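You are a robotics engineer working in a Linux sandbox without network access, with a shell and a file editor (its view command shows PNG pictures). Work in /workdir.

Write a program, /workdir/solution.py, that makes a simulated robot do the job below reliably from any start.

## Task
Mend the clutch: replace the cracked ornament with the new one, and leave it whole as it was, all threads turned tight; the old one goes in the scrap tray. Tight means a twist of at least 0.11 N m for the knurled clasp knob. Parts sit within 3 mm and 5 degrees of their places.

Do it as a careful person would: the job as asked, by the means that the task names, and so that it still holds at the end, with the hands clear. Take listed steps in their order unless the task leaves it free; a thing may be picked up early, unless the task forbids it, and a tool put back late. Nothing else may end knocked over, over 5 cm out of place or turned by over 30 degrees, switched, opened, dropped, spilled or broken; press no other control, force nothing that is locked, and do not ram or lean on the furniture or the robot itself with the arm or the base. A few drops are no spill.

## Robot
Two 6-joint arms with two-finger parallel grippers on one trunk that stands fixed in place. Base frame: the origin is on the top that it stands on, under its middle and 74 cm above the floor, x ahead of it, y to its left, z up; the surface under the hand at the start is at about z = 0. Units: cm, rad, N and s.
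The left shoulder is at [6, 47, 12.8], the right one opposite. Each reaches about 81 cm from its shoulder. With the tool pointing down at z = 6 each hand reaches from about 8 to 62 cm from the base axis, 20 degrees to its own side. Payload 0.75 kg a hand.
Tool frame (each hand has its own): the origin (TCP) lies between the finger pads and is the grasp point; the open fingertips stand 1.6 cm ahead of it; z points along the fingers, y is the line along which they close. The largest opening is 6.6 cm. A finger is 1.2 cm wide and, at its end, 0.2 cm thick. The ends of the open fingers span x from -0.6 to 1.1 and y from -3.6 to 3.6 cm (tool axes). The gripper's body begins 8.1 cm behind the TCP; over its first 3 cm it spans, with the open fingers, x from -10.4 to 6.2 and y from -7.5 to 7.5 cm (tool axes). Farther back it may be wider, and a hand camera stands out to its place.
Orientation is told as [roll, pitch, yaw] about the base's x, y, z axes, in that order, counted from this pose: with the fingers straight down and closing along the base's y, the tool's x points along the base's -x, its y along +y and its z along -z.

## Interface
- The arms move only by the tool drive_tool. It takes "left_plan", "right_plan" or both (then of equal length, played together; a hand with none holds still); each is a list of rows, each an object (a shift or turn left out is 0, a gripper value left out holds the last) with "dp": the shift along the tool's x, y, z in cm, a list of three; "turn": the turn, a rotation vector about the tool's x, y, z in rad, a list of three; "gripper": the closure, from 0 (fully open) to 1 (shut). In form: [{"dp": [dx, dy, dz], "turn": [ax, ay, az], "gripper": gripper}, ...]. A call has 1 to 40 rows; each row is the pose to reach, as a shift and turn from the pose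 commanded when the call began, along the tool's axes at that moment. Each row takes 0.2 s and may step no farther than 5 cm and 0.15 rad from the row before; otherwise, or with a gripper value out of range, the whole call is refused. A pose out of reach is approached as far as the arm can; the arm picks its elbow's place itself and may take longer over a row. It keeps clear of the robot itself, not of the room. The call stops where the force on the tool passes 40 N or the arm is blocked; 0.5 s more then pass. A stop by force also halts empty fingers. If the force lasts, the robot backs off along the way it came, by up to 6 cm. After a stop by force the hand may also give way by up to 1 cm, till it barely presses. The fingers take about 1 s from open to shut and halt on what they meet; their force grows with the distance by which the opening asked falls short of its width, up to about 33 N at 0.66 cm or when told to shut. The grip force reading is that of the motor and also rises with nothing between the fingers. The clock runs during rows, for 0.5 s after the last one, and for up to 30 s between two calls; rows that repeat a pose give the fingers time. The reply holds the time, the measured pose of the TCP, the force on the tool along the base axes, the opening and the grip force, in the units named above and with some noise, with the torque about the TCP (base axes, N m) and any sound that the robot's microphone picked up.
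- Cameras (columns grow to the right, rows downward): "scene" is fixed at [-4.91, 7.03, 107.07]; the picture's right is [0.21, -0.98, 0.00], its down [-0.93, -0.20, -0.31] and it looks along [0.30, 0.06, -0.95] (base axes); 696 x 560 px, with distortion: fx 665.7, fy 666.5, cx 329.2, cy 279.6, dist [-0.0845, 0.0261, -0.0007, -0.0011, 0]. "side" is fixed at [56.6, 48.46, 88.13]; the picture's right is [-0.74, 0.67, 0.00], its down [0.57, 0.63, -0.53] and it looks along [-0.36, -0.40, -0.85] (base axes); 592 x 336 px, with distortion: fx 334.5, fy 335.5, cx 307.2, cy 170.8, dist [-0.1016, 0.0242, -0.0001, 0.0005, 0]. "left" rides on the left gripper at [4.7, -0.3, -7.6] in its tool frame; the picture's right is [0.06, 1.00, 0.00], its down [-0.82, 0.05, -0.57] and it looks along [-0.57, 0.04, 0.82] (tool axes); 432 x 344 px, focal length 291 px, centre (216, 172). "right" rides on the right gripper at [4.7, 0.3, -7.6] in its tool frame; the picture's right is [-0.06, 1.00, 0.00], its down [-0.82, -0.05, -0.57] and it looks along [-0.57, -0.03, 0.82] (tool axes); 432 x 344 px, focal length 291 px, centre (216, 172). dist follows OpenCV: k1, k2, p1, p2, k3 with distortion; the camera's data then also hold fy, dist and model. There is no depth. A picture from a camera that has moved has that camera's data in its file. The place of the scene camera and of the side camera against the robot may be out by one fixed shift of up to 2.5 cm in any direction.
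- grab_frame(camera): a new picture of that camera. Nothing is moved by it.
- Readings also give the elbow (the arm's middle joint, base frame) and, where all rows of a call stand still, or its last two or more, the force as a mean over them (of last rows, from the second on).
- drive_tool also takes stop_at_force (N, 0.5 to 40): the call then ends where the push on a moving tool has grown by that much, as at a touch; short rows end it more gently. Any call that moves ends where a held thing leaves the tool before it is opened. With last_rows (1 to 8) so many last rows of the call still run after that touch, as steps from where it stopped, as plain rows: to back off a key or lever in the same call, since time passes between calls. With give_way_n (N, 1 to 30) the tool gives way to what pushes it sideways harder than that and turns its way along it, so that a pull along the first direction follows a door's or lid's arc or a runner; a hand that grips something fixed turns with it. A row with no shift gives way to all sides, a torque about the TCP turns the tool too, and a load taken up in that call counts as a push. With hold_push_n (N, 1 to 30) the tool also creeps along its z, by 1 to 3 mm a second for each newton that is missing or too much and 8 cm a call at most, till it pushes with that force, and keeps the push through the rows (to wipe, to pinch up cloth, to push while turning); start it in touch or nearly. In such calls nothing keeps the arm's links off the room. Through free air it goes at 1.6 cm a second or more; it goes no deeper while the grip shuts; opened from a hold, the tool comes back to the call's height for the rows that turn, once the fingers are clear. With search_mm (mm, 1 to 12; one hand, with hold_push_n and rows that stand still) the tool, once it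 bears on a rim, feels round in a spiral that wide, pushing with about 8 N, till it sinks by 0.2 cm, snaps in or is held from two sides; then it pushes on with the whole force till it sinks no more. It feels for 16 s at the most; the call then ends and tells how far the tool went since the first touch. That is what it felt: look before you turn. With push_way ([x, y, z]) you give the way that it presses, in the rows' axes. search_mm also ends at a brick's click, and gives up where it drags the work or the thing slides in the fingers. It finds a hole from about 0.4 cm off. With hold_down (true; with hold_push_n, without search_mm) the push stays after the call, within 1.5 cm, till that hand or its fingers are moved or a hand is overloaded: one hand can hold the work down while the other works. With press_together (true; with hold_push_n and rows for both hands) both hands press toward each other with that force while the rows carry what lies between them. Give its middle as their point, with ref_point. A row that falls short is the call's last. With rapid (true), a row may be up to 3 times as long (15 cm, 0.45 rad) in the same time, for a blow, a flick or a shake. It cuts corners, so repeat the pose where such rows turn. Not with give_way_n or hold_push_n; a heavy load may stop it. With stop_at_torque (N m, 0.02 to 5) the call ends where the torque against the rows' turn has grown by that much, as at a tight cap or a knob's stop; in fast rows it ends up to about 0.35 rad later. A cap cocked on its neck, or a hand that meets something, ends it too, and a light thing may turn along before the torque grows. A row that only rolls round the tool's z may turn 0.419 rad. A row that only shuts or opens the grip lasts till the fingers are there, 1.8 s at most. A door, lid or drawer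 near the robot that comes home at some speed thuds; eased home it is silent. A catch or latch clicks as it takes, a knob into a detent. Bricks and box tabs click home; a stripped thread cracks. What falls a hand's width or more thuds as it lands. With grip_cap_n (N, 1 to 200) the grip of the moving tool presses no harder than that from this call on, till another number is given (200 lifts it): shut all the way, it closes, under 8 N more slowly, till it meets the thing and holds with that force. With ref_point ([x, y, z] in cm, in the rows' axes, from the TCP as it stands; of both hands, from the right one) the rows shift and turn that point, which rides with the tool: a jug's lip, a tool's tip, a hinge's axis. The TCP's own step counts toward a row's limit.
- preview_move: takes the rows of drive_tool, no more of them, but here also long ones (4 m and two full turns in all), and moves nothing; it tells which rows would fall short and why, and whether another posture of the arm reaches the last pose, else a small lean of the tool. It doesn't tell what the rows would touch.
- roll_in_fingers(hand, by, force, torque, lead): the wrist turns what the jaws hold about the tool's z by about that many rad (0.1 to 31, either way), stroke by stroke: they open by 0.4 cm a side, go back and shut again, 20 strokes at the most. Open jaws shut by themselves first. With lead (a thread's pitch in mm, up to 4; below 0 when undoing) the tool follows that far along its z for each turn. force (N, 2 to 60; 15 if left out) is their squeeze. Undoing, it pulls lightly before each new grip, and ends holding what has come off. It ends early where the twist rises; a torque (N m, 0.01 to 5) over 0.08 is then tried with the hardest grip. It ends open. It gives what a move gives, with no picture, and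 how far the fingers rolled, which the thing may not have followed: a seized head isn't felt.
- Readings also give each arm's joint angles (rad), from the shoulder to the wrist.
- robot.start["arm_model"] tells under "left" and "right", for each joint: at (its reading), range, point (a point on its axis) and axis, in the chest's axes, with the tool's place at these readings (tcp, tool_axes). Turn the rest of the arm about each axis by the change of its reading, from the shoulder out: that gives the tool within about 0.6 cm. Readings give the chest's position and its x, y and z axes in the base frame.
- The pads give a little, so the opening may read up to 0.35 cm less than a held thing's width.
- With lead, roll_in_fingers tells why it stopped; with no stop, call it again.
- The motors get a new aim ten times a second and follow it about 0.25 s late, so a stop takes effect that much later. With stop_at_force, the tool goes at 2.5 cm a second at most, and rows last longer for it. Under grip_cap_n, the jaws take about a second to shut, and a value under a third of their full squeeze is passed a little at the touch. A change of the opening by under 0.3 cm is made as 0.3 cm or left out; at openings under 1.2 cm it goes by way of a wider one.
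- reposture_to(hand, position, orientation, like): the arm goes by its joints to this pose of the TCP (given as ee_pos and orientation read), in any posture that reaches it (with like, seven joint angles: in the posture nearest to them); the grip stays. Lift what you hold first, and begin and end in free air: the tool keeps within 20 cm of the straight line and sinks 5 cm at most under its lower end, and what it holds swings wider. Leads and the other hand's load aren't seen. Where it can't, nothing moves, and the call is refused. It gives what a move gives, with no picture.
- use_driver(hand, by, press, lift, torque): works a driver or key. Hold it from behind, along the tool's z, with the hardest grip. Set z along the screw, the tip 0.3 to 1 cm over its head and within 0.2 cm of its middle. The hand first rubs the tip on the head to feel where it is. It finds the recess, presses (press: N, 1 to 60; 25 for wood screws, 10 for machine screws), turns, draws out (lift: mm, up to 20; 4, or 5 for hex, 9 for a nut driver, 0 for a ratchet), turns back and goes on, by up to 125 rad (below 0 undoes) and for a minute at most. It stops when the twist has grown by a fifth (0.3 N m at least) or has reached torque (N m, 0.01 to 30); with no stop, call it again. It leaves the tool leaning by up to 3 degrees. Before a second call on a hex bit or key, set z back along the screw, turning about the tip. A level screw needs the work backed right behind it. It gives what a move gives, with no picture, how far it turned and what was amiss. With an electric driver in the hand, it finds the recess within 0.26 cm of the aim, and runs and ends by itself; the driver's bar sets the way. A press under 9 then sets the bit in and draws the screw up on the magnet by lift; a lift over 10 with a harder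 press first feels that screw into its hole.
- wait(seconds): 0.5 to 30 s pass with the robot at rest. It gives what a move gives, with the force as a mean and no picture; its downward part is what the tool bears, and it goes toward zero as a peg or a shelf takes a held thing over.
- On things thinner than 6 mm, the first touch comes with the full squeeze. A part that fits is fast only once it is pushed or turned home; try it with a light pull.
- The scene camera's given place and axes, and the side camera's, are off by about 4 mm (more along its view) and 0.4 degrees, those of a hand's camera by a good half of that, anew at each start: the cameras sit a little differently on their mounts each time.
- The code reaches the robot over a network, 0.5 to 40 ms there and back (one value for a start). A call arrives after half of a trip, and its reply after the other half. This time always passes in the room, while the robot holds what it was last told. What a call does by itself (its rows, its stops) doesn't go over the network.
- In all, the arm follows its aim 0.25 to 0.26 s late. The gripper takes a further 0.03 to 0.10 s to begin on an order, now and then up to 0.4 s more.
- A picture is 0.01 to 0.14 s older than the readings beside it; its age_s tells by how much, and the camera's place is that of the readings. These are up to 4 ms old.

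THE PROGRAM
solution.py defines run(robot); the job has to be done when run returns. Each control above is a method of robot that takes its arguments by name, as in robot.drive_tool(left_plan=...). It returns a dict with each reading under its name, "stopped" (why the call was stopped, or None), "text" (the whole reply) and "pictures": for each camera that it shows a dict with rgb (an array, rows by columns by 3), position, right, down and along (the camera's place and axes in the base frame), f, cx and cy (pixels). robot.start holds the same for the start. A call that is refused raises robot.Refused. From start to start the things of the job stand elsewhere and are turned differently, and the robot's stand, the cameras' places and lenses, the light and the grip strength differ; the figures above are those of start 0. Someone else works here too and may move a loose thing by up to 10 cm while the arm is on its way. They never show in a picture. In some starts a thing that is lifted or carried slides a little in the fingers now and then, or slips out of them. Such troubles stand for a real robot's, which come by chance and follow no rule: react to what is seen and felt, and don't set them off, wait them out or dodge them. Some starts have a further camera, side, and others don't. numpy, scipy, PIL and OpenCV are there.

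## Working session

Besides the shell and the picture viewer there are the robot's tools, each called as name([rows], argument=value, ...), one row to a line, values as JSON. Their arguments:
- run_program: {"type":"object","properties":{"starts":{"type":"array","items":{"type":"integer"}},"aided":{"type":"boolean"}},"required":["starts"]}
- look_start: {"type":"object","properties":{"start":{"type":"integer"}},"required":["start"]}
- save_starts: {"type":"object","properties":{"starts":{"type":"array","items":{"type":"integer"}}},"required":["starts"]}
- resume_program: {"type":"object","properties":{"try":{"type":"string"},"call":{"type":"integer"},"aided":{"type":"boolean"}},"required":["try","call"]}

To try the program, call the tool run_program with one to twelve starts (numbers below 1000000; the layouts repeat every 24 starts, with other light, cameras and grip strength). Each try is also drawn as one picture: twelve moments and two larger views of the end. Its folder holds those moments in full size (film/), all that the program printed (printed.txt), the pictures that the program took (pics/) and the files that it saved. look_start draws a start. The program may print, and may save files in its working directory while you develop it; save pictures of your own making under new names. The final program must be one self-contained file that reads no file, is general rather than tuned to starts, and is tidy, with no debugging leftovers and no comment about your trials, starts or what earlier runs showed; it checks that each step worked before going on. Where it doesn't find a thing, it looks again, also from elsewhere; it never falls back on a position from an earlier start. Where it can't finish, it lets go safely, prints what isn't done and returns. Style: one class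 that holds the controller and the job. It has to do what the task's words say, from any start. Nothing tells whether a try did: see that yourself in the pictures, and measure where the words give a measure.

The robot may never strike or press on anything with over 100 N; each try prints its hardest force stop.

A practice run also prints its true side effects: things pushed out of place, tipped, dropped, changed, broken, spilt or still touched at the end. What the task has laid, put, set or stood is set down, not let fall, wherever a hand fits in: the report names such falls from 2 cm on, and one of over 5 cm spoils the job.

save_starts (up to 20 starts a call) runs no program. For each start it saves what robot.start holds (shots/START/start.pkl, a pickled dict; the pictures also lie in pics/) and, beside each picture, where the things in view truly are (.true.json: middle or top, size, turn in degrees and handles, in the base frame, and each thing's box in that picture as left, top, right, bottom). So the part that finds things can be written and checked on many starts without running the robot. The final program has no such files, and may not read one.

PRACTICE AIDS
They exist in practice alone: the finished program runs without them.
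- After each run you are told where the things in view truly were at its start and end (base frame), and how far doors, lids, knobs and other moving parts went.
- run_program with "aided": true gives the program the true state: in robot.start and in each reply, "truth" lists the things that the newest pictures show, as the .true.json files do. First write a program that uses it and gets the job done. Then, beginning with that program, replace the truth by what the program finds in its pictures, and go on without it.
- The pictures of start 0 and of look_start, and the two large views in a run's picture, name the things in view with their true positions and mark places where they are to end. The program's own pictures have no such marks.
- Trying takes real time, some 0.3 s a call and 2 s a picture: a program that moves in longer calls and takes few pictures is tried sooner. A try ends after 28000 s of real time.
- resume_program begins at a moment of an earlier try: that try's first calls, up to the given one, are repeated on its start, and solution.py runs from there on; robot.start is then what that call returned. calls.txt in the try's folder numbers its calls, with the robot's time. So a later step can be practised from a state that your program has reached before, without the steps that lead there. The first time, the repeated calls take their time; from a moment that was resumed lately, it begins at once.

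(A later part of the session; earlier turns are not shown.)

```bash
cd /workdir; f() { n=$(grep -n "Could not" runs/$1/trace.txt | sed -n ${2}p | cut -d: -f1); sed -n "$((n-$3)),${n}p" runs/$1/trace.txt | grep -v "plan(\|park(\|use(\|grip_pose\|watch_both\|face(" | sed 's/^ *//; s/ sd \[[^]]*\]//; s/ -> None//' | cut -c1-210; echo; }; f 058_start204 1 14; f 058_start196 2 10; f 058_start155 2 22; f 058_start123 1 12
```

```text
[124-124 t165] watch_clutch(left) -> True hits 108 share 0.86 clutch T[29.37  0.15 11.93]z[-0.   0.1]
[116-124 t165] calibrate(left) dq [-0.22  0.72 -0.45 -1.79  1.01 -0.6 ] floor -0.17
[126-127 t171] travel(left,T[29.57  0.17 16.88]z[0. 0.])
[128-128 t171] watch_clutch(left) -> True hits 94 share 0.97 clutch T[29.29  0.14 11.86]z[0.4 0.3]
[129-129 t172] settle(left,T[29.5   0.17 15.01]z[0. 0.]) miss [ 0.02 -0.   -0.01] [ 0.15  0.12 -0.3 ]
[130-130 t172] watch_clutch(left) -> True hits 119 share 0.92 clutch T[29.31  0.21 11.97]z[0.4 0.3]
[131-137 t177] slide(left,[0.20,0,0.95],T[29.32  0.22 12.97]z[0.4 0.3],0) -> True
[125-137 t177] reach_stud(left,cracked ornament,0,0.00)
[138-138 t179] grasp(left,cracked ornament,T[29.32  0.22 12.97]z[0.4 0.3]) -> RAISED undone 41.5 tw -0.17 open 5.04 F [4.5, -7.9, 0.8] M [-0.18, 0.01, -0.17]
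[113-138 t179] take_off(cracked ornament,0.00) -> RAISED
[113-138 t179] scrap_old_ornament(False) -> RAISED
Could not put the cracked ornament in the tray: the fingers did not get hold of the cracked ornament.

[197-207 t264] slide(right,[0.2  0.   0.95],T[43.72 -4.77  1.15]z[0. 0.],0,0.12,0.40) -> True
[208-208 t264] stays(right,new ornament) -> True hits 17 share 0.95 rest [43.85 -4.8   1.25] axis [-0. -0.  1.] TRUE [43.3, -4.9, 1.0] tilt 0
[185-208 t264] reach_table(right,new ornament,T[43.74 -4.73  2.14]z[11.3 12.6]) -> True
[209-209 t266] grasp(right,new ornament,T[43.85 -4.8   1.25]z[0. 0.]) TRUE [43.4, -5.0, 1.0] tilt 0 undone 40.6 tw -0.01 open 3.46 F [-1.5, -2.8, 3.7] M [-0.03, 0.04, -0.01]
[212-211 t267] watch_held(right,..) -> True hits 16 share 0.82 held T[-0.01 -0.02  0.65]z[-16.2  -0.6] TRUE [43.1, -5.3, 2.1] tilt 1
[164-211 t267] pick_up(right,new ornament,0.30) -> True
[164-211 t267] fetch(new ornament,[left,right]) -> {arm=right lean=0.30 yaws=[0.84,0.04]}
[212-211 t267] travel(right,T[24.13  5.5  19.28]z[16.2 -1.4]) -> RAISED
[212-211 t267] offer(right,0.04,0.30) -> RAISED
[161-211 t267] fit_new_ornament(False) -> RAISED
Could not fit the new ornament: the right arm does not reach that far.

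[178-184 t227] spot(left,new ornament) -> True hits 3 share 0.23 rest [ 28.02 -16.27   1.34] axis [-0. -0.  1.] TRUE [30.8, -15.4, 1.0] tilt 0
[185-185 t229] travel(left,T[ 27.9  -15.92   5.23]z[ 10.6 -30.6])
[186-186 t230] settle(left,T[ 27.9  -15.92   5.23]z[ 10.6 -30.6],0.30) miss [ 0.06  0.04 -0.17] [-0.15  0.05  0.35]
[187-187 t230] stays(left,new ornament) -> True hits 17 share 0.83 rest [ 28.08 -16.23   1.21] axis [-0. -0.  1.] TRUE [30.8, -15.4, 1.0] tilt 0
[188-189 t232] settle(left,T[ 27.96 -15.88   3.11]z[ 10.6 -30.6]) miss [0.04 0.02 0.08] [ 0.04 -0.52 -0.16]
[190-194 t236] slide(left,[0.2  0.   0.95],T[ 28.08 -16.23   1.21]z[0. 0.],0,0.12,0.40) -> True
[195-195 t236] stays(left,new ornament) -> True hits 19 share 0.95 rest [ 28.05 -16.28   1.22] axis [-0.  0.  1.] TRUE [30.8, -15.4, 1.0] tilt 0
[185-195 t236] reach_table(left,new ornament,T[ 27.9  -15.92   2.23]z[ 10.6 -30.6]) -> True
[196-196 t237] grasp(left,new ornament,T[ 28.05 -16.28   1.22]z[0. 0.]) TRUE [30.7, -15.4, 1.0] tilt 0 undone 40.3 tw 0.00 open 3.65 F [-1.9, 6.4, 2.3] M [-0.11, -0.08, 0.03]
[199-198 t238] watch_held(left,..) -> True hits 20 share 1.00 held T[0.22 0.   1.  ]z[-32.6   0.1] TRUE [30.5, -14.8, 1.5] tilt 2
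[177-198 t238] pick_up(left,new ornament,0.60) -> True
[177-198 t238] fetch(new ornament,[left,right]) -> {arm=left lean=0.60 yaws=[-1.22,-0.17]}
[199-201 t246] travel(left,T[26.43  9.25 20.11]z[31.1 -9.6])
[203-202 t246] watch_held(left,..) -> True hits 20 share 1.00 held T[0.22 0.   0.99]z[-32.3   0. ] rel [-0.01  0.07  6.9 ] tilt 0.5 TRUE [0. 0. 7.] tilt 1 yaw 30.0 cl [28.9, 10.0, 8.0] 0
[203-202 t246] watch_clutch(left,..,True) -> False hits 26 share 0.67 clutch T[26.78  9.1  12.46]z[0.2 0.3] rel [-0.01  0.07  6.9 ] tilt 0.5 TRUE [0. 0. 7.] tilt 1 yaw 30.0 cl [28.9, 10.0, 8.0] 0
[199-202 t246] offer(left,-0.17,0.60) -> RAISED
[173-202 t246] fit_new_ornament(False) -> RAISED
Could not fit the new ornament: the new ornament and the stud are not made out.

[86-85 t117] watch_clutch(left,..,True) -> True hits 105 share 0.98 clutch T[29.69  5.37 12.25]z[-0.2 -0.1] rel [0.19 0.15 4.46] tilt 1.5 TRUE [0.2 0.1 4.6] tilt 2 yaw 88.0 cl [28.9, 5.0, 8.0] 0
[79-85 t117] lift_off(left) -> True
[86-85 t117] free_spot(knob,[left,0.02],[left,0],7) -> [19.39  4.87  1.32]
[86-89 t127] travel(left,T[19.42  4.86  5.85]z[-0.9 -0.1])
[90-90 t128] settle(left,T[19.42  4.86  5.85]z[-0.9 -0.1],0.40) miss [0.02 0.02 0.04] [-0.31  0.18  0.31]
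[86-90 t128] hover(left,[19.39  4.87  1.32],0.02)
[91-96 t133] slide(left,[-0.02 -0.01  1.03],T[19.39  4.87  1.32]z[0. 0.],-1.50,0.40,0.40) -> RAISED
[91-96 t133] put_down(left,[19.39  4.87  1.32]) -> RAISED
[86-96 t133] set_aside(left) -> RAISED
[15-96 t133] take_knob_off(False) -> RAISED
Could not take the knob off: the knob slipped out of the fingers.
```

```bash
cd /workdir; ls; ls src dev; wc -l src/main.py; sed -n 1,400p src/main.py
```

```text
__pycache__
dev
pics
runs
shots
solution.py
src
start0
dev:
K.pkl
K2.pkl
V.pkl
V2.pkl
V3.pkl
W.pkl
ba.py
ba2.py
ba3.py
base.py
c1.py
c2.py
col.py
common.py
f1.py
f2.py
fing.py
fitgeo.py
g0.png
g1.png
g1.py
g2.png
g2.py
g3.png
g3.py
geo.py
h.png
h1.py
hy.py
i1.py
i2.py
i3.py
i4.py
j1.py
k1.py
k2.py
k3.py
k4.py
k5.py
k6.py
k7.py
k8.py
k9.py
kin.py
l.png
lg.py
pic.py
pp.py
s1.py
s10.py
s11.py
s12.py
s2.py
s3.py
s4.py
s5.py
s6.py
s7.py
s8.py
s9.py
sheet.py
sl.py
stones.py
stones2.py
stones3.py
t1.py
t2.py
t3.py
t4.py
t_br.py
t_mask.py
t_stones.py
t_survey.py
tr.sh
v1.py
w1.py
w2.py
z1.py
z2.py
z3.py
z4.py
z5.py

src:
a_prims.py
debug.py
e0.py
e1.py
e10.py
e2.py
e3.py
e4.py
e5.py
e6.py
e7.py
e8.py
e9.py
main.py
main_v1.py
main_v10.py
main_v11.py
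main_v12.py
main_v13.py
main_v14.py
main_v15.py
main_v16.py
main_v17.py
main_v18.py
main_v19.py
main_v2.py
main_v3.py
main_v4.py
main_v5.py
main_v6.py
main_v7.py
main_v8.py
main_v9.py
mk.sh
1551 src/main.py
"""Replace the cracked ornament on a box clutch and screw its clasp knob back on.

Units are cm, rad and N; poses are 4 x 4 matrices. The joint readings are only roughly true, so
each arm is calibrated on pictures of the clutch and then steered by what its own camera sees.
"""
from itertools import cycle, product
from types import SimpleNamespace

import cv2
import numpy as np
from numpy.linalg import inv, norm, solve
from scipy.linalg import block_diag
from scipy.ndimage import map_coordinates, maximum_filter
from scipy.spatial import KDTree
from scipy.spatial.transform import Rotation

# The clutch, in its own frame: x along it, z up its stud, the origin on the plate at the stud's foot.
PLATE_HEIGHT, PLATE_X, PLATE_Y = 12.1, 2.452, 1.326
HALF_LENGTH, HALF_WIDTH, TOP, FILLET = 8.426, 2.365, -0.52, 0.738
TOP_STRIPES = ((-1.015, 0.345), (1.261, 1.837))
SIDE_STRIPES = ((-1.839, 1), (-3.122, -1), (-6.792, 1))
STUD_LENGTH, THREAD_LENGTH, PITCH = 2.7, 0.5, 0.08
THREAD_ANGLE = 2 * np.pi * THREAD_LENGTH / PITCH
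TIGHT, AMPLY_TIGHT = 0.15, 0.22
HOLDER_HALF = (10.5, 4.5)
TRAY_HALF, TRAY_FLOOR, TRAY_RIM = (7.0, 5.5), 0.4, 2.5

# The loose parts are solids of revolution, 2 cm high: (radius, height) about their middles.
HALF_HEIGHT = 1.0
ORNAMENT_PROFILE = [(0.8, -1.0), (1.55, -0.9), (1.78, -0.7), (1.84, -0.5), (1.85, -0.21), (1.81, 0.13),
                    (1.64, 0.44), (1.39, 0.7), (0.95, 0.87), (0.4, 0.96)]
STONE_RINGS = ((1.846, -0.623), (1.907, -0.223), (1.859, 0.137), (1.662, 0.441), (1.38, 0.695))
STONE_STEP = np.pi / 6
WAIST = (0, 0, -0.38)
KNOB_PROFILE = [(0.85, -1.03), (1.26, -0.85), (1.26, 0.09), (1.05, 0.38), (0.8, 0.6), (0.45, 0.77), (0.01, 0.83)]

# The gripper, in the tool frame: the outline of a shut finger as the camera sees it, and boxes round the hand.
FINGER = np.array([(0.955, 1.7, -0.1), (0.895, 0, 1.51), (-0.142, 0, 1.52), (-0.806, 0, -2.43),
                   (-1.4, 0, -6), (-1.4, 9, -6), (1, 9, -1.2), (1, 2.9, -1.2)])
HAND_BOXES = (((-0.6, -3.7, 0.0), (1.1, 3.7, 1.6)), ((-1.2, -5.5, -4.0), (1.5, 5.5, -1.5)),
              ((-3.0, -7.5, -12.0), (3.0, 7.5, -7.0)), ((-10.4, -2.8, -14.0), (6.2, 2.8, -8.1)))
FULL_OPENING = 6.6
TRAVEL_HEIGHT, SIDE_ROOM = 20.5, 57.5
WRIST_ROLL, STRAIGHT_ELBOW = 2.6, 0.2
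JOINT_RANGES = np.array([(-3.05, 3.05), (-1.8, 1.22), (0.45, 3.1), (-1.25, 1.25), (0.3, 2.2), (-3.05, 3.05)])
LEANS = (0, 0.15, 0.3, 0.45, 0.6, -0.3, -0.5)
LOWEST_LEANS = (-0.78, 0.95)

# Colours, as ranges of log(green / red), log(blue / green) and log(brightness), less those of the table.
TABLE_TINT = (-0.185, -0.32, 5.0)
COLOURS = {
    'pink': ((-2.0, 0.38, -1.3), (-0.32, 1.4, 1.2)),
    'red': ((-2.0, -0.2, -1.6), (-0.37, 0.35, 1.2)),
    'turquoise': ((0.63, 0.02, -1.4), (3.0, 0.55, 1.2)),
    'teal': ((0.25, 0.02, -1.1), (0.63, 0.4, 1.2)),
    'gold': ((-0.47, -3.0, -1.3), (0.14, -0.3, 1.2)),
    'wood': ((-0.15, -0.2, -1.1), (0.15, 0.11, 1.2)),
    'paper': ((0.02, 0.13, -0.42), (0.25, 0.38, 1.2)),
}


# ---------------------------------------------------------------------------------- geometry

def pose(shift=(0, 0, 0), turn=(0, 0, 0)):
    """The pose with this position and rotation vector."""
    result = np.eye(4)
    result[:3, :3] = cv2.Rodrigues(np.array(turn, float))[0]
    result[:3, 3] = shift
    return result


def nudged(frame, change):
    """A pose after a shift and a turn along its own axes."""
    return frame @ pose(change[:3], change[3:])


def raised(frame, height):
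    return pose((0, 0, height)) @ frame


def turn_of(frame):
    return Rotation.from_matrix(frame[:3, :3]).as_rotvec()


def apply(frame, points):
    return np.asarray(points, float) @ frame[:3, :3].T + frame[:3, 3]


def spread(shift, turn):
    """The covariance of a pose with these standard deviations."""
    return np.diag(np.r_[np.broadcast_to(shift, 3), np.broadcast_to(turn, 3)] ** 2)


def hand_pose(point, yaw, lean, held=(0, 0, 0)):
    """The tool pose that has `held` at `point`, pointing down and by `lean` toward `yaw`."""
    return pose(point, (0, 0, yaw)) @ pose(turn=(0, np.pi - lean, 0)) @ pose(-np.array(held))


def resting_poses(height, tilt):
    """The ways in which a loose part can lie: upright, upside down, or on its side at this height and tilt."""
    sides = [pose((0, 0, height), (0, 0, turn * np.pi / 4)) @ pose(turn=(0, tilt, 0)) for turn in range(8)]
    return [pose((0, 0, HALF_HEIGHT)), pose((0, 0, 0.9), (np.pi, 0, 0))] + sides


def box_distance(points, frame, half_size):
    """The signed distance of points from a box."""
    beyond = abs(apply(inv(frame), points)) - half_size
    return norm(np.maximum(beyond, 0), axis=-1) + np.minimum(beyond.max(-1), 0)


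def chain(arm, angles):
    """The tool pose at these joint angles, and each joint's axis and a point on it."""
    frame, axes, points = arm.chest, [], []
    for axis, point, angle in zip(arm.axes, arm.points, angles - arm.zero):
        axes.append(frame[:3, :3] @ axis)
        points.append(apply(frame, point))
        step = pose(turn=axis * angle)
        step[:3, 3] = point - step[:3, :3] @ point
        frame = frame @ step
    return frame @ arm.tool, np.array(axes), np.array(points)


def forward(arm, angles):
    return chain(arm, angles)[0]


def inverse(arm, target, angles):
    """The joint angles near `angles` that bring the tool closest to the pose `target`."""
    for _ in range(20):
        frame, axes, points = chain(arm, angles)
        miss = np.r_[(target - frame)[:3, 3] / 30, turn_of(target @ inv(frame))]
        if norm(miss) < 1e-5:
            break
        slope = np.hstack([np.cross(axes, frame[:3, 3] - points) / 30, axes])
        step = solve(slope @ slope.T + 1e-4 * np.eye(6), slope @ miss)
        angles = angles + step / max(1, 2 * abs(step).max())
    return angles


def bearing(arm, point):
    """The direction in which the arm reaches out to a point."""
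    return np.arctan2(point[1] - arm.points[0][1], point[0] - arm.points[0][0])


def slack(arm, angles):
    """How far the joints stay from the ends of their useful ranges, and the elbow from a wall at the side."""
    elbow = chain(arm, angles)[2][2]
    return min(((angles - arm.offsets - JOINT_RANGES.T).T * (1, -1)).min(), (SIDE_ROOM - abs(elbow[1])) / 15)


def posture(arm, target, margin=0.15):
    """Joint angles for the pose `target`, a margin clear of the arm's limits, or None."""
    waist = -bearing(arm, target[:3, 3])
    roll = np.angle(np.exp(1j * (np.arctan2(-target[0, 1], target[1, 1]) + waist)))
    angles = inverse(arm, target, np.array([waist, 0.2, 1.4, 0, 1.5, roll]))
    return angles if slack(arm, angles) > margin and abs(forward(arm, angles) - target).max() < 0.01 else None


def line(arm, start, end, step):
    """Joint angles along a straight tool path, along which the last joint turns evenly."""
    first, last = (forward(arm, np.r_[angles[:5], 0]) for angles in (start, end))
    shift, turn = (last - first)[:3, 3], turn_of(inv(first) @ last)
    count = int(max(norm(shift) / step, (norm(turn) + abs(end[5] - start[5])) / 0.13)) + 1
    path = []
    for share in np.arange(1, count) / count:
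        guess = start + share * (end - start)
        angles = inverse(arm, pose(share * shift) @ first @ pose(turn=share * turn), np.r_[guess[:5], 0])
        path.append(angles + np.r_[np.zeros(5), guess[5]])
    return path + [end]


# ------------------------------------------------------------------------------------ vision

def camera_pose(picture):
    frame = pose(picture['position'])
    axes = np.column_stack([picture[key] for key in ('right', 'down', 'along')])
    frame[:3, :3] = Rotation.from_matrix(axes).as_matrix()
    return frame


def project(picture, points):
    """Pixels of points that are given in the camera's frame."""
    x, y = np.moveaxis(np.clip(points[..., :2] / np.maximum(points[..., 2:], 0.01), -1.4, 1.4), -1, 0)
    if 'dist' in picture:
        k1, k2, p1, p2, k3 = picture['dist']
        r2 = x * x + y * y
        gain = 1 + r2 * (k1 + r2 * (k2 + r2 * k3))
        x, y = (x * gain + 2 * p1 * x * y + p2 * (r2 + 2 * x * x),
                y * gain + 2 * p2 * x * y + p1 * (r2 + 2 * y * y))
    return np.stack([picture['cx'] - 0.5 + picture['f'] * x,
                     picture['cy'] - 0.5 + picture.get('fy', picture['f']) * y], axis=-1)


def sample(image, pixels):
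    return map_coordinates(image, [pixels[..., 1], pixels[..., 0]], order=1, mode='nearest')


def channels(picture):
    """Red, green and blue, lightly smoothed."""
    return np.moveaxis(cv2.GaussianBlur(picture['rgb'].astype(np.float32), (0, 0), 0.7), -1, 0)


def colour_gains(picture, centre):
    """Factors for red, green and blue that give the table round `centre` its usual tint."""
    points = np.concatenate([circle(90) * radius for radius in range(8, 24)]) + (*centre[:2], 0)
    pixels = project(picture, apply(inv(camera_pose(picture)), points))
    pixels = pixels[((pixels > 0) & (pixels < picture['rgb'].shape[1::-1])).all(1)]
    colours = np.column_stack([sample(channel, pixels) for channel in channels(picture)])
    tints = np.diff(np.log(colours + 8)) - TABLE_TINT[:2]
    tints = tints[(abs(tints) < 0.35).all(1) & (colours.max(1) > 50) & (colours.max(1) < 245)]
    green, blue = np.median(tints, axis=0) if len(tints) > 100 else (0, 0)
    return np.exp([green, 0, -blue])


def overhead(picture, camera, centre, reach, cell):
    """The picture redrawn as a map of the level plane through `centre`."""
    count = int(reach / cell)
    ticks = np.arange(-count, count + 1) * cell
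    points = np.dstack(np.meshgrid(ticks, ticks, 0)) + centre
    pixels = project(picture, apply(inv(camera), points)).astype(np.float32)
    red, green, blue = (np.log(cv2.remap(channel, pixels, None, cv2.INTER_LINEAR) + 8)
                        for channel in channels(picture))
    tints = np.dstack([green - red, blue - green, np.max([red, green, blue], axis=0)]) - TABLE_TINT
    view = SimpleNamespace(points=points, tints=tints, cell=cell, eye=camera[:3, 3])
    table = tints[coloured(view, 'wood') > 0]
    if len(table) > 1000:
        tints -= np.median(table, axis=0)
    return view


def coloured(view, colour):
    low, high = COLOURS[colour]
    return ((view.tints >= low) & (view.tints <= high)).all(-1).astype(np.uint8)


def disc(view, radius):
    return cv2.getStructuringElement(cv2.MORPH_ELLIPSE, (2 * round(radius / view.cell) + 1,) * 2)


def depth(view, mask):
    """How far inside a mask each cell of the map lies."""
    return cv2.distanceTransform(mask, cv2.DIST_L2, 3) * view.cell


def printed(view):
    """Where the map shows paper, or a picture on it."""
    paper = cv2.morphologyEx(coloured(view, 'paper'), cv2.MORPH_OPEN, disc(view, 0.6))
    return cv2.morphologyEx(paper, cv2.MORPH_CLOSE, disc(view, 4)) & (1 - coloured(view, 'wood'))


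def patches(view, part, expected=np.inf, grounds=('wood', 'red')):
    """Middles of the patches that may be a part lying on a ground of these colours, the largest first.

    A patch with the wrong surroundings is taken for a picture, unless the part is expected just there.
    """
    mask = coloured(view, part.colour)
    if part.colour == 'teal':  # the new ornament has a pale fringe
        mask &= 1 - cv2.dilate(coloured(view, 'turquoise'), disc(view, 0.6))
    mask = cv2.morphologyEx(mask, cv2.MORPH_CLOSE, disc(view, 0.6))
    if part.colour == 'gold' and view.points[0, 0, 2] > PLATE_HEIGHT / 2:  # the clutch has a thin gold trim
        mask = cv2.morphologyEx(mask, cv2.MORPH_OPEN, disc(view, 0.6))
    count, labels, stats, _ = cv2.connectedComponentsWithStats(mask)
    sizes, found = stats[:, cv2.CC_STAT_AREA] * (view.cell / part.width) ** 2, []
    paper, ground = printed(view), np.max([coloured(view, colour) for colour in grounds], axis=0)
    for label in sorted(range(1, count), key=lambda label: -sizes[label]):
        if 0.3 < sizes[label] < 1.6:
            middle = view.points[labels == label].mean(0)
            radius = norm(view.points - middle, axis=-1) / part.width
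            inside, around = radius < 0.4, abs(radius - 1) < 0.3
            grounded = paper[around].mean() < 0.5 and ground[around].mean() > 0.3
            if mask[inside].mean() > 0.6 and (grounded or norm(middle - expected) < 2.5):
                found.append(middle)
    return np.reshape(found, (-1, 3))


def match(view, evidence, shape, reach, yaws):
    """The score and level pose at which the pattern `shape(x, y)` fits the map of evidence best."""
    count = int(reach / view.cell)
    x, y = np.meshgrid(*[np.arange(-count, count + 1) * view.cell] * 2)
    best = (-np.inf, None)
    for yaw in yaws:
        pattern = shape(x * np.cos(yaw) + y * np.sin(yaw), y * np.cos(yaw) - x * np.sin(yaw))
        scores = cv2.matchTemplate(evidence.astype(np.float32), pattern.astype(np.float32), cv2.TM_CCORR)
        _, score, _, (column, row) = cv2.minMaxLoc(scores / abs(pattern).sum())
        if score > best[0]:
            best = score, pose(view.points[row + count, column + count], (0, 0, yaw))
    return best


def clutch_pattern(x, y):
    """The clutch from above: positive where it is pink, negative where it is not."""
    pink = (abs(x) < HALF_LENGTH) & (abs(y) < HALF_WIDTH) & ((abs(x) > PLATE_X) | (abs(y) > 1.9))
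    for low, high in TOP_STRIPES:
        pink &= (y < low) | (y > high)
    return 2.0 * pink - ((abs(x) < HALF_LENGTH + 1.2) & (abs(y) < HALF_WIDTH + 0.5))


def tray_pattern(x, y):
    beyond = np.maximum(abs(x) - TRAY_HALF[0], abs(y) - TRAY_HALF[1])
    return 2.0 * (beyond < 0) - (beyond < 2)


def clutch_on(view, yaws=np.arange(0, 2 * np.pi, np.pi / 36), least=0.45):
    """The clutch's pose on a map at the height of its top, or None."""
    evidence = (2.0 * (coloured(view, 'pink') > printed(view)) - 1) * (view.tints[..., 2] > -0.9)
    score, frame = match(view, evidence, clutch_pattern, 10, yaws)
    return raised(frame, -TOP) if score > least else None


def tray_on(view):
    """The pose of the tray's floor on a map at the height of its rim, or None."""
    evidence = 1.0 * coloured(view, 'red') - coloured(view, 'wood')
    score, frame = match(view, evidence, tray_pattern, 11, np.arange(0, np.pi, np.pi / 24))
    return raised(frame, TRAY_FLOOR - TRAY_RIM) if score > 0.45 else None


def edge(start, end, inward, count):
    """Points on a straight edge, as rows of [point, direction along it, direction inward]."""
    start, end = np.array(start, float), np.array(end, float)
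    return np.array([[start + step * (end - start), end - start, inward]
                     for step in (np.arange(count) + 0.5) / count])


def grazing(centre, eye, side):
    """In a plane: the outward normal where a ray from `eye` grazes a fillet round `centre`."""
    way = np.subtract(eye, centre)
    angle = np.arctan2(way[1], way[0]) - side * np.arccos(min(FILLET / norm(way), 1))
    return np.array([np.cos(angle), np.sin(angle)])


def clutch_edges(eye):
    """The borders of the clutch's pink cloth as seen from `eye`, but for those its parts may hide."""
    rows = []
    for side in (-1, 1):
        for stripe in TOP_STRIPES:
            for y, way in zip(stripe, (-1, 1)):
                rows.append(edge((side * 2.9, y, TOP), (side * 7.5, y, TOP), (0, way, 0), 12))
        y, z = side * PLATE_Y, TOP * (side * eye[1] > PLATE_Y)
        rows.append(edge((-2.25, y, z), (2.25, y, z), (0, side, 0), 14))
        x, z = side * PLATE_X, TOP * (side * eye[0] > PLATE_X)
        rows.append(edge((x, 0.5, z), (x, 1.2, z), (side, 0, 0), 4))
        if side * eye[1] < HALF_WIDTH - 0.3:
            centre = (side * (HALF_WIDTH - FILLET), TOP - FILLET)
            normal = grazing(centre, eye[1:], side)
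            y, z = centre + FILLET * normal
            rows.append(edge((-7.6, y, z), (7.6, y, z), (0, *-normal), 30))
        if side * eye[0] < HALF_LENGTH - 0.3:
            centre = (side * (HALF_LENGTH - FILLET), TOP - FILLET)
            normal = grazing(centre, eye[::2], side)
            x, z = centre + FILLET * normal
            for low, high in ((-1.8, -1.2), (0.5, 1.2)):
                rows.append(edge((x, low, z), (x, high, z), (-normal[0], 0, -normal[1]), 4))
        if abs(eye[1]) > HALF_WIDTH + 2 and side * eye[0] < HALF_LENGTH - 1:
            near = np.sign(eye[1])
            centre = (side * (HALF_LENGTH - FILLET), near * (HALF_WIDTH - FILLET))
            normal = grazing(centre, eye[:2], side * near)
            x, y = centre + FILLET * normal
            rows.append(edge((x, y, -3.4), (x, y, -6.4), (*-normal, 0), 6))
    for z, way in SIDE_STRIPES[:2]:
        if -eye[1] - HALF_WIDTH > 0.15 * (eye[2] - z):
            rows.append(edge((-7.5, -HALF_WIDTH, z), (7.5, -HALF_WIDTH, z), (0, 0, way), 24))
    rows = np.concatenate(rows)
    return rows[~hidden(rows[:, 0], eye, (0, 0, 1), (2.15, 2.15, 1.45))
                & ~hidden(rows[:, 0], eye, (0, 0, 3), (1.6, 1.6, 1.4))]


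def hidden(points, eye, centre, radii):
    """Which points an ellipsoid hides from `eye`."""
    start, way = (points - centre) / radii, (eye - points) / radii
    share = np.clip(-(start * way).sum(1) / (way * way).sum(1), 0, 1)
    return norm(start + share[:, None] * way, axis=1) < 1


def circle(count):
    angles = np.linspace(0, 2 * np.pi, count, endpoint=False)
    return np.column_stack([np.cos(angles), np.sin(angles), 0 * angles])


def part_edges(part, eye):
    """The outline of a loose part as seen from `eye`, with the mouth of its bore if it has one."""
    ring = circle(96)
    points = np.concatenate([ring * radius + (0, 0, z) for radius, z in part.profile])
    rays = Rotation.align_vectors([(0, 0, 1)], [eye])[0].apply(eye - points)
    flat = (100 * rays[:, :2] / rays[:, 2:]).astype(np.float32)
    hull = cv2.convexHull(flat, returnPoints=False).ravel()
    hull = np.r_[hull, hull[0]]
    lengths = np.r_[0, np.cumsum(norm(np.diff(flat[hull], axis=0), axis=1))]
    steps = np.linspace(0, lengths[-1], 80, endpoint=False)
    outline = np.column_stack([np.interp(steps, lengths, column) for column in points[hull].T])
    rows = [np.stack([outline, np.roll(outline, 1, 0) - np.roll(outline, -1, 0), -outline], axis=1)]
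    if part.bore and abs(eye[2]) > 0.3 * norm(eye):
        mouth, end = circle(16), (0, 0, np.sign(eye[2]) * HALF_HEIGHT)
        rows.append(np.stack([mouth * part.bore + end, np.roll(mouth, 4, 0), mouth], axis=1))
    return np.concatenate(rows)


def hole_contrast(picture, frame):
    """How much darker than its rim the middle of the knob's underside looks, for this pose in the camera."""
    middles = np.concatenate([circle(12) * radius for radius in (0, 0.12, 0.24)]) - (0, 0, HALF_HEIGHT)
    inner, outer = (sample(channels(picture)[0], project(picture, apply(frame, middles[:, None] + circle(12) * radius)))
```

```bash
cd /workdir; sed -n 400,800p src/main.py
```

```text
    inner, outer = (sample(channels(picture)[0], project(picture, apply(frame, middles[:, None] + circle(12) * radius)))
                    for radius in (0.1, 0.5))
    return (np.percentile(outer, 20, axis=1) / (inner.mean(1) + 5)).max()


def finger(side, opening):
    return (FINGER + (0, opening / 2, 0)) * (1, side, 1)


def finger_edges(_eye):
    """The outline of the two open fingertips."""
    rows = []
    for side in (-1, 1):
        outer, near, far, back = finger(side, FULL_OPENING)[:4]
        rows += [edge(near, outer, (-1, 0, 0), 10), edge(near, far, (0, side, 0), 10),
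                 edge(far, back, (1, 0, 0), 14)]
    return np.concatenate(rows)


def refine(misses, x, prior, width):
    """Parameters near x that make `misses(x)` small, outliers aside, and their covariance."""
    information, miss = inv(prior), misses(x)
    slope = np.column_stack([misses(x + step) - miss for step in np.eye(len(x)) * 1e-5]) / 1e-5
    for _ in range(4):
        weighted = slope.T / (1 + (4 * miss / width) ** 2) / (0.3 * width) ** 2
        curvature = information + weighted @ slope
        x = x - solve(curvature, information @ x + weighted @ miss)
        miss = misses(x)
    return SimpleNamespace(x=x, covariance=inv(curvature), miss=miss)


def fit_edges(picture, image, model, place, prior, widths, start=None, usable=None):
    """Fit the parameters x of `place(x)`, a thing's pose in the camera, to the edges in `image`.

    `model(eye)` lists the edges seen from a point, and `image` rises toward their inside. `prior`
    is the covariance of x about zero; `widths` are the search ranges in pixels, round by round.
    """
    fit = SimpleNamespace(x=np.zeros(len(prior)) if start is None else start)
    for width in widths:
        frame = place(fit.x)
        points, along, inward = model(inv(frame)[:3, 3]).transpose(1, 0, 2)
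        pixels, ahead, inside = (project(picture, apply(frame, points + 1e-3 * way)) for way in (0, along, inward))
        normals = (ahead - pixels)[:, ::-1] * (1, -1)
        normals *= (np.sign(((inside - pixels) * normals).sum(1)) / (norm(normals, axis=1) + 1e-12))[:, None]
        offsets = np.arange(-width - 1, width + 1.1, 0.5)
        profiles = sample(image, pixels[:, None] + offsets[:, None] * normals[:, None])
        slopes = profiles[:, 2:] - profiles[:, :-2]
        peaks = slopes[:, 1:-1].argmax(1) + 1
        before, peak, after = (slopes[np.arange(len(peaks)), peaks + k] for k in (-1, 0, 1))
        finer = 0.25 * (before - after) / np.minimum(before + after - 2 * peak, -1e-9)
        shifts = offsets[peaks + 1] + np.clip(finer, -0.5, 0.5)
        found = pixels + shifts[:, None] * normals
        seen = ((pixels > 3) & (pixels < np.array(image.shape[::-1]) - 4)).all(1)
        if usable is not None:
            seen &= usable(apply(frame, points), found)
        good = seen & (peak > 1) & (abs(shifts) < width)
        fit = refine(lambda x: ((project(picture, apply(place(x), points)) - found) * normals).sum(1)[good],
                     fit.x, prior, width)
    fit.hits = int((abs(fit.miss) < 0.8).sum())
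    fit.share = fit.hits / max(seen.sum(), 1)
    return fit


def stones(eye):
    """The middles of those stones of an ornament that face `eye`."""
    radius, height = np.repeat(STONE_RINGS, 12, axis=0).T
    angle = np.arange(len(radius)) * STONE_STEP
    points = np.column_stack([radius * np.cos(angle), radius * np.sin(angle), height])
    normals = points * (1, 1, 2.4) + (0, 0, 0.5)
    return points[((eye - points) * normals).sum(1) > 0.3 * norm(eye - points, axis=1) * norm(normals, axis=1)]


def specks(image, radius):
    """The pixels, to a fraction, at which the image has a dark speck of about this radius."""
    response = cv2.GaussianBlur(image, (0, 0), 1.8 * radius) - cv2.GaussianBlur(image, (0, 0), 0.6 * radius)
    peaks = (response == maximum_filter(response, 5)) & (response > 0.5)
    pixels = np.argwhere(peaks[1:-1, 1:-1])[:, ::-1] + 1.0
    before, peak, after = (sample(response, pixels[:, None] + step * np.eye(2)) for step in (-1, 0, 1))
    return pixels + 0.5 * (before - after) / np.minimum(before + after - 2 * peak, -1e-9)


def fit_stones(picture, image, place, prior, starts):
    """Like fit_edges, for the stones of an ornament, from the most promising of several starts."""
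    found = KDTree(specks(image, max(0.075 * picture['f'] / norm(place(starts[0])[:3, 3]), 0.8)))

    def pair(x):
        frame = place(x)
        points = stones(inv(frame)[:3, 3])
        return points, *found.query(project(picture, apply(frame, points)))

    fits = []
    for start in sorted(starts, key=lambda x: np.minimum(pair(x)[1], 6).mean())[:12]:
        fit = SimpleNamespace(x=start)
        for width in (6, 4, 2.5, 1.5, 1.5):
            points, gaps, nearest = pair(fit.x)
            points, pixels = points[gaps < width], found.data[nearest[gaps < width]]
            fit = refine(lambda x: (project(picture, apply(place(x), points)) - pixels).ravel(), fit.x, prior, width)
        gaps = pair(fit.x)[1]
        fit.hits, fit.share = np.exp(-0.5 * gaps ** 2 / 0.6 ** 2).sum(), (gaps < 0.8).mean()
        fits.append(fit)
    return max(fits, key=lambda fit: fit.hits)


# ------------------------------------------------------------------------------------- robot

class ClutchMender:
    """The controller of both arms, and the job. A step that fails raises RuntimeError."""

    def __init__(self, robot):
        self.robot = robot
        self.reading = robot.start
        self.arms = [self.make_arm(name) for name in ('left', 'right')]
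        self.cameras = [name for name in ('scene', 'side') if name in robot.start['pictures']]
        self.gains = {name: colour_gains(robot.start['pictures'][name], (20, 0)) for name in self.cameras}
        self.skew = np.zeros(3)
        self.clutch = self.tray = self.table = self.turner = None
        ornament = dict(profile=ORNAMENT_PROFILE, width=3.6, bore=0.33, grip=(0.2, 0, 0.95), seat=1.0,
                        headroom=5.2, rests=resting_poses(1.7, 1.35))
        self.old = SimpleNamespace(name='cracked ornament', colour='teal', **ornament)
        self.new = SimpleNamespace(name='new ornament', colour='turquoise', **ornament)
        self.knob = SimpleNamespace(name='knob', colour='gold', profile=KNOB_PROFILE, width=2.45, bore=0,
                                    grip=(0.1, 0, 0.85), seat=3.0, headroom=2.5, rests=resting_poses(1.25, 1.48))
        for part in (self.old, self.new, self.knob):
            part.place, part.fell, part.turns = None, False, cycle((0, 0.8, -0.8))
        self.undone = self.leeway = 0.0
        self.hand_points = np.concatenate([
            list(product(*(np.linspace(a, b, int((b - a) / spacing) + 2) for a, b in zip(low, high))))
            for (low, high), spacing in zip(HAND_BOXES, (0.6, 2, 2, 2))])

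    def make_arm(self, name):
        start = self.robot.start
        model = start['arm_model'][name]
        joints = [index for index, axis in enumerate(model['axis']) if any(axis)]
        axes, points, zero = (np.array(model[key], float)[joints] for key in ('axis', 'point', 'at'))
        signs = np.where((1, 0, 0, 1, 0, 1), -np.sign(axes[0, 2]), 1)  # the arms are mirror images
        arm = SimpleNamespace(
            name=name, joints=joints, signs=signs, axes=axes * (signs / norm(axes, axis=1))[:, None],
            points=points, zero=zero * signs, chest=pose(start['chest position']),
            tool=pose(model['tcp'], turn_of(np.transpose(model['tool_axes']))),
            offsets=np.zeros(6), stuck=np.zeros(2), clutch=None, doubt=None, floor=0.0, shunned=[],
            part=None, held=None, gripped=None, on_stud=False)
        arm.command = self.angles(arm)
        arm.mount = inv(arm.chest @ arm.tool) @ camera_pose(start['pictures'][name])
        arm.home = posture(arm, hand_pose((28, 0.96 * points[0][1], 28), 0, 0))
        return arm

    # Readings

    def angles(self, arm):
        return np.array(self.reading[arm.name + '_joint angles'])[arm.joints] * arm.signs

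    def tool(self, arm):
        """Where the tool truly is, as far as the calibration tells."""
        return forward(arm, self.angles(arm) + arm.offsets)

    def opening(self, arm):
        return self.reading[arm.name + '_opening']

    def load(self, arm):
        """The upward push on the tool, the arm's own friction included."""
        return self.reading[arm.name + '_contact_force'][2]

    def twist(self, arm):
        """The torque against tightening, the wrist's own friction included."""
        return -self.tool(arm)[:3, 2] @ self.reading[arm.name + '_moment']

    def grab(self, camera):
        """A fresh picture, rid of the camera's colour cast."""
        picture = self.robot.grab_frame(camera=camera)['pictures'][camera]
        return dict(picture, rgb=picture['rgb'] * self.gains.get(camera, 1))

    def holds(self, arm, part):
        return -1.1 < self.opening(arm) - part.width < 0.5 and self.reading[arm.name + '_grasp_force'] > 3

    def foot(self, arm):
        """The middle of the held part's underside, in the clutch's frame."""
        return apply(inv(arm.clutch) @ self.tool(arm) @ arm.held, (0, 0, -HALF_HEIGHT))

    # Moving

    def drive(self, arm, rows, **options):
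        """Play rows; tells whether they ran to their end."""
        try:
            self.reading = self.robot.drive_tool(**{arm.name + '_plan': rows}, **options)
        except self.robot.Refused as refusal:
            arm.command = self.angles(arm)
            raise RuntimeError(f'a move was refused: {refusal}') from refusal
        if self.reading['stopped']:
            arm.command = self.angles(arm)
        elif any('out of reach' in key for key in self.reading):
            arm.command = self.angles(arm)
            arm.shunned.append(arm.command + arm.offsets)
            raise RuntimeError(f'the {arm.name} arm fell short')
        if arm.part and not self.holds(arm, arm.part):  # it may only have slid a little
            self.reading = dict(self.robot.wait(seconds=1.5), stopped=self.reading['stopped'])
        if arm.part and not self.holds(arm, arm.part):
            part, arm.part = arm.part, None
            part.place, part.fell = (self.tool(arm) @ arm.held)[:3, 3] * (1, 1, 0), True
            raise RuntimeError(f'the {part.name} slipped out of the fingers')
        return not self.reading['stopped']

    def follow(self, arm, command, step=3.0):
        """Take the commanded pose in a straight line to that of these joint angles."""
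        self.play(arm, line(arm, arm.command, command, step))

    def play(self, arm, path):
        """Take the commanded pose through those of a list of joint angles."""
        for first in range(0, len(path), 20):
            origin = inv(forward(arm, arm.command))
            frames = [origin @ forward(arm, angles) for angles in path[first:first + 20]]
            arm.command = path[first:first + 20][-1]
            rows = [{'dp': frame[:3, 3].tolist(), 'turn': turn_of(frame).tolist()} for frame in frames]
            if not self.drive(arm, rows + rows[-1:] * (len(rows) > 2)):
                arm.shunned.append(arm.command + arm.offsets)
                raise RuntimeError(f'the {arm.name} arm was stopped: {self.reading["stopped"]}')

    def move(self, arm, goal, step=3.0):
        """Go to true joint angles, allowing for the sag that the arm has now."""
        self.follow(arm, goal - arm.offsets + np.clip(arm.command - self.angles(arm), -0.08, 0.08), step)

    def shift(self, arm, rise, aside=(0, 0)):
        """Move the commanded pose truly up or down, and sideways."""
        angles = self.angles(arm) + arm.offsets
        self.follow(arm, arm.command + inverse(arm, pose((*aside, rise)) @ self.tool(arm), angles) - angles, 1.0)

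    def settle(self, arm, target, tolerance=0.18):
        """Go to a nearby pose, and work off what sag and friction leave of the way."""
        goal = inverse(arm, target, self.angles(arm) + arm.offsets)
        stuck = np.zeros(6, bool)
        for _ in range(9):
            miss = inv(target) @ self.tool(arm)
            if norm(miss[:3, 3]) < tolerance and norm(turn_of(miss)[:2]) < tolerance / 15:
                return
            before = self.angles(arm)
            self.move(arm, goal + stuck * np.clip(goal - arm.offsets - before, -0.003, 0.003), 1.5)
            stuck = abs(self.angles(arm) - before) < 0.001
        if norm((self.tool(arm) - target)[:3, 3]) > 1:
            raise RuntimeError(f'the {arm.name} arm does not get to its place')

    def steer(self, arm, point, target, rise=0.0):
        """Move up or down a little, and a point of the tool toward the z axis of `target`.

        Only the waist and the wrist steer: they have the least friction, and the other joints
        stay ready to go on as they came.
        """
        fine, before = [0, 4], self.angles(arm)
        frame, axes, points = chain(arm, before + arm.offsets)
        slope = np.cross(axes[fine], apply(frame, point) - points[fine]) @ target[:3, :2]
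        error = -solve(slope.T, apply(inv(target) @ frame, point)[:2])
        change = inverse(arm, raised(frame, rise), before + arm.offsets) - before - arm.offsets
        change[fine] += 0.8 * error + arm.stuck * np.clip(error / 2, -0.002, 0.002)
        self.follow(arm, arm.command + change)
        arm.stuck = abs(self.angles(arm) - before)[fine] < 0.001

    def centre(self, arm, point, target, tolerance):
        """Bring a point of the tool onto the z axis of `target`."""
        for count in range(12):
            if norm(apply(inv(target) @ self.tool(arm), point)[:2]) < tolerance * (1 + count / 10):
                break
            self.steer(arm, point, target)

    def slide(self, arm, point, target, height, tolerance=0.12, step=0.3):
        """Run a point of the tool along the z axis of `target` up or down to a height above it.

        Ends early, pressing lightly, where it meets something; tells whether it got to the height.
        """
        def level():
            return apply(inv(target) @ self.tool(arm), point)[2]

        way = np.sign(height - level())
        pressed, play, firm = 0.0, 3.0, 11.0  # the joints' friction takes up the first steps
        while way * (height - level()) > 0.06:
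            before = level()
            stride = min(step, max(way * (height - before), 0.12))
            if way < 0 and self.load(arm) > firm - 3:
                self.shift(arm, -stride)
            else:
                self.steer(arm, point, target, way * stride)
            gone = way * (level() - before)
            pressed += stride - gone
            if pressed > play or way < 0 and self.load(arm) > firm:
                self.shift(arm, -way * min(pressed, 2 * step) / 2)
                return False
            if gone > 0.5 * stride:
                pressed, play, firm = 0.0, 1.6, np.clip(self.load(arm) + 5, 7.5, firm)
                self.centre(arm, point, target, tolerance)
        return True

    def roll(self, arm, angle, step=0.4, **options):
        """Roll the last joint to an angle, a lower one to tighten. Tells whether it got there."""
        turn = arm.command[5] - angle
        count = int(abs(turn) / step) + 1
        arm.command = np.r_[arm.command[:5], angle]
        return self.drive(arm, [{'turn': [0, 0, turn * row / count]} for row in range(1, count + 1)], **options)

    def open_to(self, arm, width):
        arm.part = None
        self.drive(arm, [{'gripper': max(0.0, 1 - width / FULL_OPENING)}])

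    def grasp(self, arm, part, frame):
        """Shut the fingers on a part that has this pose."""
        arm.held = arm.gripped = inv(self.tool(arm)) @ frame
        self.drive(arm, [{'gripper': 1.0}])
        if not self.holds(arm, part):
            raise RuntimeError(f'the fingers did not get hold of the {part.name}')
        arm.part, arm.on_stud, part.fell = part, norm((frame - arm.clutch)[:2, 3]) < 2, False

    # Planning

    def clearance(self, arm, angles):
        """The least distance of the hand and the forearm from the robot and from what stands on the table.

        The fingertips are granted the present leeway. Postures in which the arm was once stopped count as tight.
        """
        frame, _, joints = chain(arm, angles)
        hand = apply(frame, self.hand_points)
        points = np.vstack([hand, np.linspace(joints[2], joints[4], 12)])
        gaps = [norm(points[:, :2], axis=1) - np.where(points[:, 2] < 9, 5.5, 2.5),
                np.maximum(norm(points[:, :2] - joints[0, :2], axis=1) - 10.5, points[:, 2] - 19),
                SIDE_ROOM + 3.5 - abs(points[:, 1])]
        things = [(part.place, part.width) for part in (self.knob, self.old, self.new)
                  if part.place is not None and part is not arm.part]
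        if self.table:
            feet = points * (1 - 0.5 * points[:, 2:] / norm(points, axis=1, keepdims=True))  # it leans away
            gaps.append(np.maximum(self.look_up(self.table.from_paper, feet), points[:, 2] - 27))
        if self.clutch is not None:
            things.append((apply(self.clutch, (0, 0, 1.2)), 4.4))
            gaps += [box_distance(points, raised(self.clutch, -6), (8.5, 2.4, 5.5)) + 0.5,
                     box_distance(points, raised(self.clutch, -10), (*HOLDER_HALF, 2))]
        if self.tray is not None:
            walls = abs(box_distance(points, self.tray, (*TRAY_HALF, 50))) - 0.3
            gaps.append(np.maximum(walls, points[:, 2] - arm.floor - TRAY_RIM + 0.5))
        for place, width in things:
            if norm(apply(inv(frame), place)[:2]) > 2.2:
                gaps.append(norm(points - place, axis=1) - width / 2 + 0.6)
        gap = (np.min(gaps, axis=0) + np.r_[self.leeway * (self.hand_points[:, 2] >= 0), np.full(12, -3.5)]).min()
        return min([gap] + [0.3 + 3 * abs(angles - shunned).max() for shunned in arm.shunned])

    def look_up(self, layer, points):
        return sample(layer, (points[:, :2] - self.table.points[0, 0, :2]) / self.table.cell)

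    def ease(self, arm, frame, rise):
        """How roomy and easy a tool pose is, and the way down to it from `rise` above."""
        high = posture(arm, raised(frame, rise))
        low = posture(arm, frame) if rise and high is not None else high
        gap = -np.inf if low is None else self.clearance(arm, low)
        return min(gap, 2.0) + 2 * min(high[2] - 0.75, 0) if gap > 0.2 else -np.inf

    def choose_yaw(self, arm, point, lean, held, rise=0.0, wish=lambda yaw: 0):
        """The merit and yaw of the best way to have `held` at `point` and `rise` above it."""
        ahead = bearing(arm, point)
        return max((self.ease(arm, hand_pose(point, yaw, lean, held), rise) - 0.15 * abs(yaw - ahead)
                    - abs(lean) + wish(yaw), yaw) for yaw in ahead + np.arange(-2.4, 2.5, 0.3))

    def broadside(self, yaw):
        """A wish for the camera to face the clutch's long side, where it sees the most."""
        return -abs(self.clutch[:2, 0] @ (np.cos(yaw), np.sin(yaw)))

    def plan(self, part, places, arms, leans=LEANS):
        """The arm, the lean of its tool and a yaw for each place that suit the part best, or None."""
        best, highest = None, -np.inf
        for arm, lean in product(arms, leans):
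            merits, yaws = zip(*(self.choose_yaw(arm, place, lean, part.grip, part.headroom,
                                                 lambda yaw: self.broadside(yaw) * (place[2] > PLATE_HEIGHT))
                                 for place in places))
            merit = min(merits) + 0.1 * sum(merits)
            if merit > highest:
                best, highest = SimpleNamespace(arm=arm, lean=lean, yaws=yaws), merit
        return best

    def grip_pose(self, arm, part, point, lean, held=None):
        """A good tool pose for having a part at a point."""
        plan = self.plan(part, [point], [arm], [lean])
        if not plan:
            raise RuntimeError(f'the {arm.name} hand has no room for the {part.name} there')
        return hand_pose(point, plan.yaws[0], lean, part.grip if held is None else held)

    def righting_grip(self, arm, part):
        """A tool pose for taking an overturned part and the lean that brings it nearest to standing, or None."""
        heading, tilt = np.arctan2(part.rest[1, 2], part.rest[0, 2]), np.arccos(part.rest[2, 2])
        ways = [(heading, tilt), (heading + np.pi, -tilt), (heading + np.pi / 2, 0), (heading - np.pi / 2, 0)]
        if tilt > 2.3:
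            ways = [(yaw, np.pi) for yaw in np.arange(0, 2 * np.pi, np.pi / 8)]
        choices = []
        for (yaw, turn), lean in product(ways, np.linspace(LOWEST_LEANS[0], 0.55, 8)):
            frame = hand_pose(apply(part.rest, WAIST), yaw, lean, (0.35, 0, 1.0))
            release = np.clip(lean + turn, *LOWEST_LEANS)
            gain = min(abs(release - lean), abs(turn) - 0.2)
            merit = self.ease(arm, frame, part.headroom) + 4 * gain - 0.5 * abs(lean)
            choices.append((merit, frame, release))
        merit, frame, release = max(choices, key=lambda choice: choice[0])
        return (frame, release) if merit > -np.inf else None

    def nearest(self, point):
        return min(self.arms, key=lambda arm: norm((point - arm.points[0])[:2]))

    def aloft(self, arm, angles):
        """The posture from which the hand passes over everything: above this one, or leant or shifted as needed."""
        frame = forward(arm, angles)
        frame = raised(frame, max(arm.floor + TRAVEL_HEIGHT - frame[2, 3], 0))
        heading = bearing(arm, frame[:3, 3])
```

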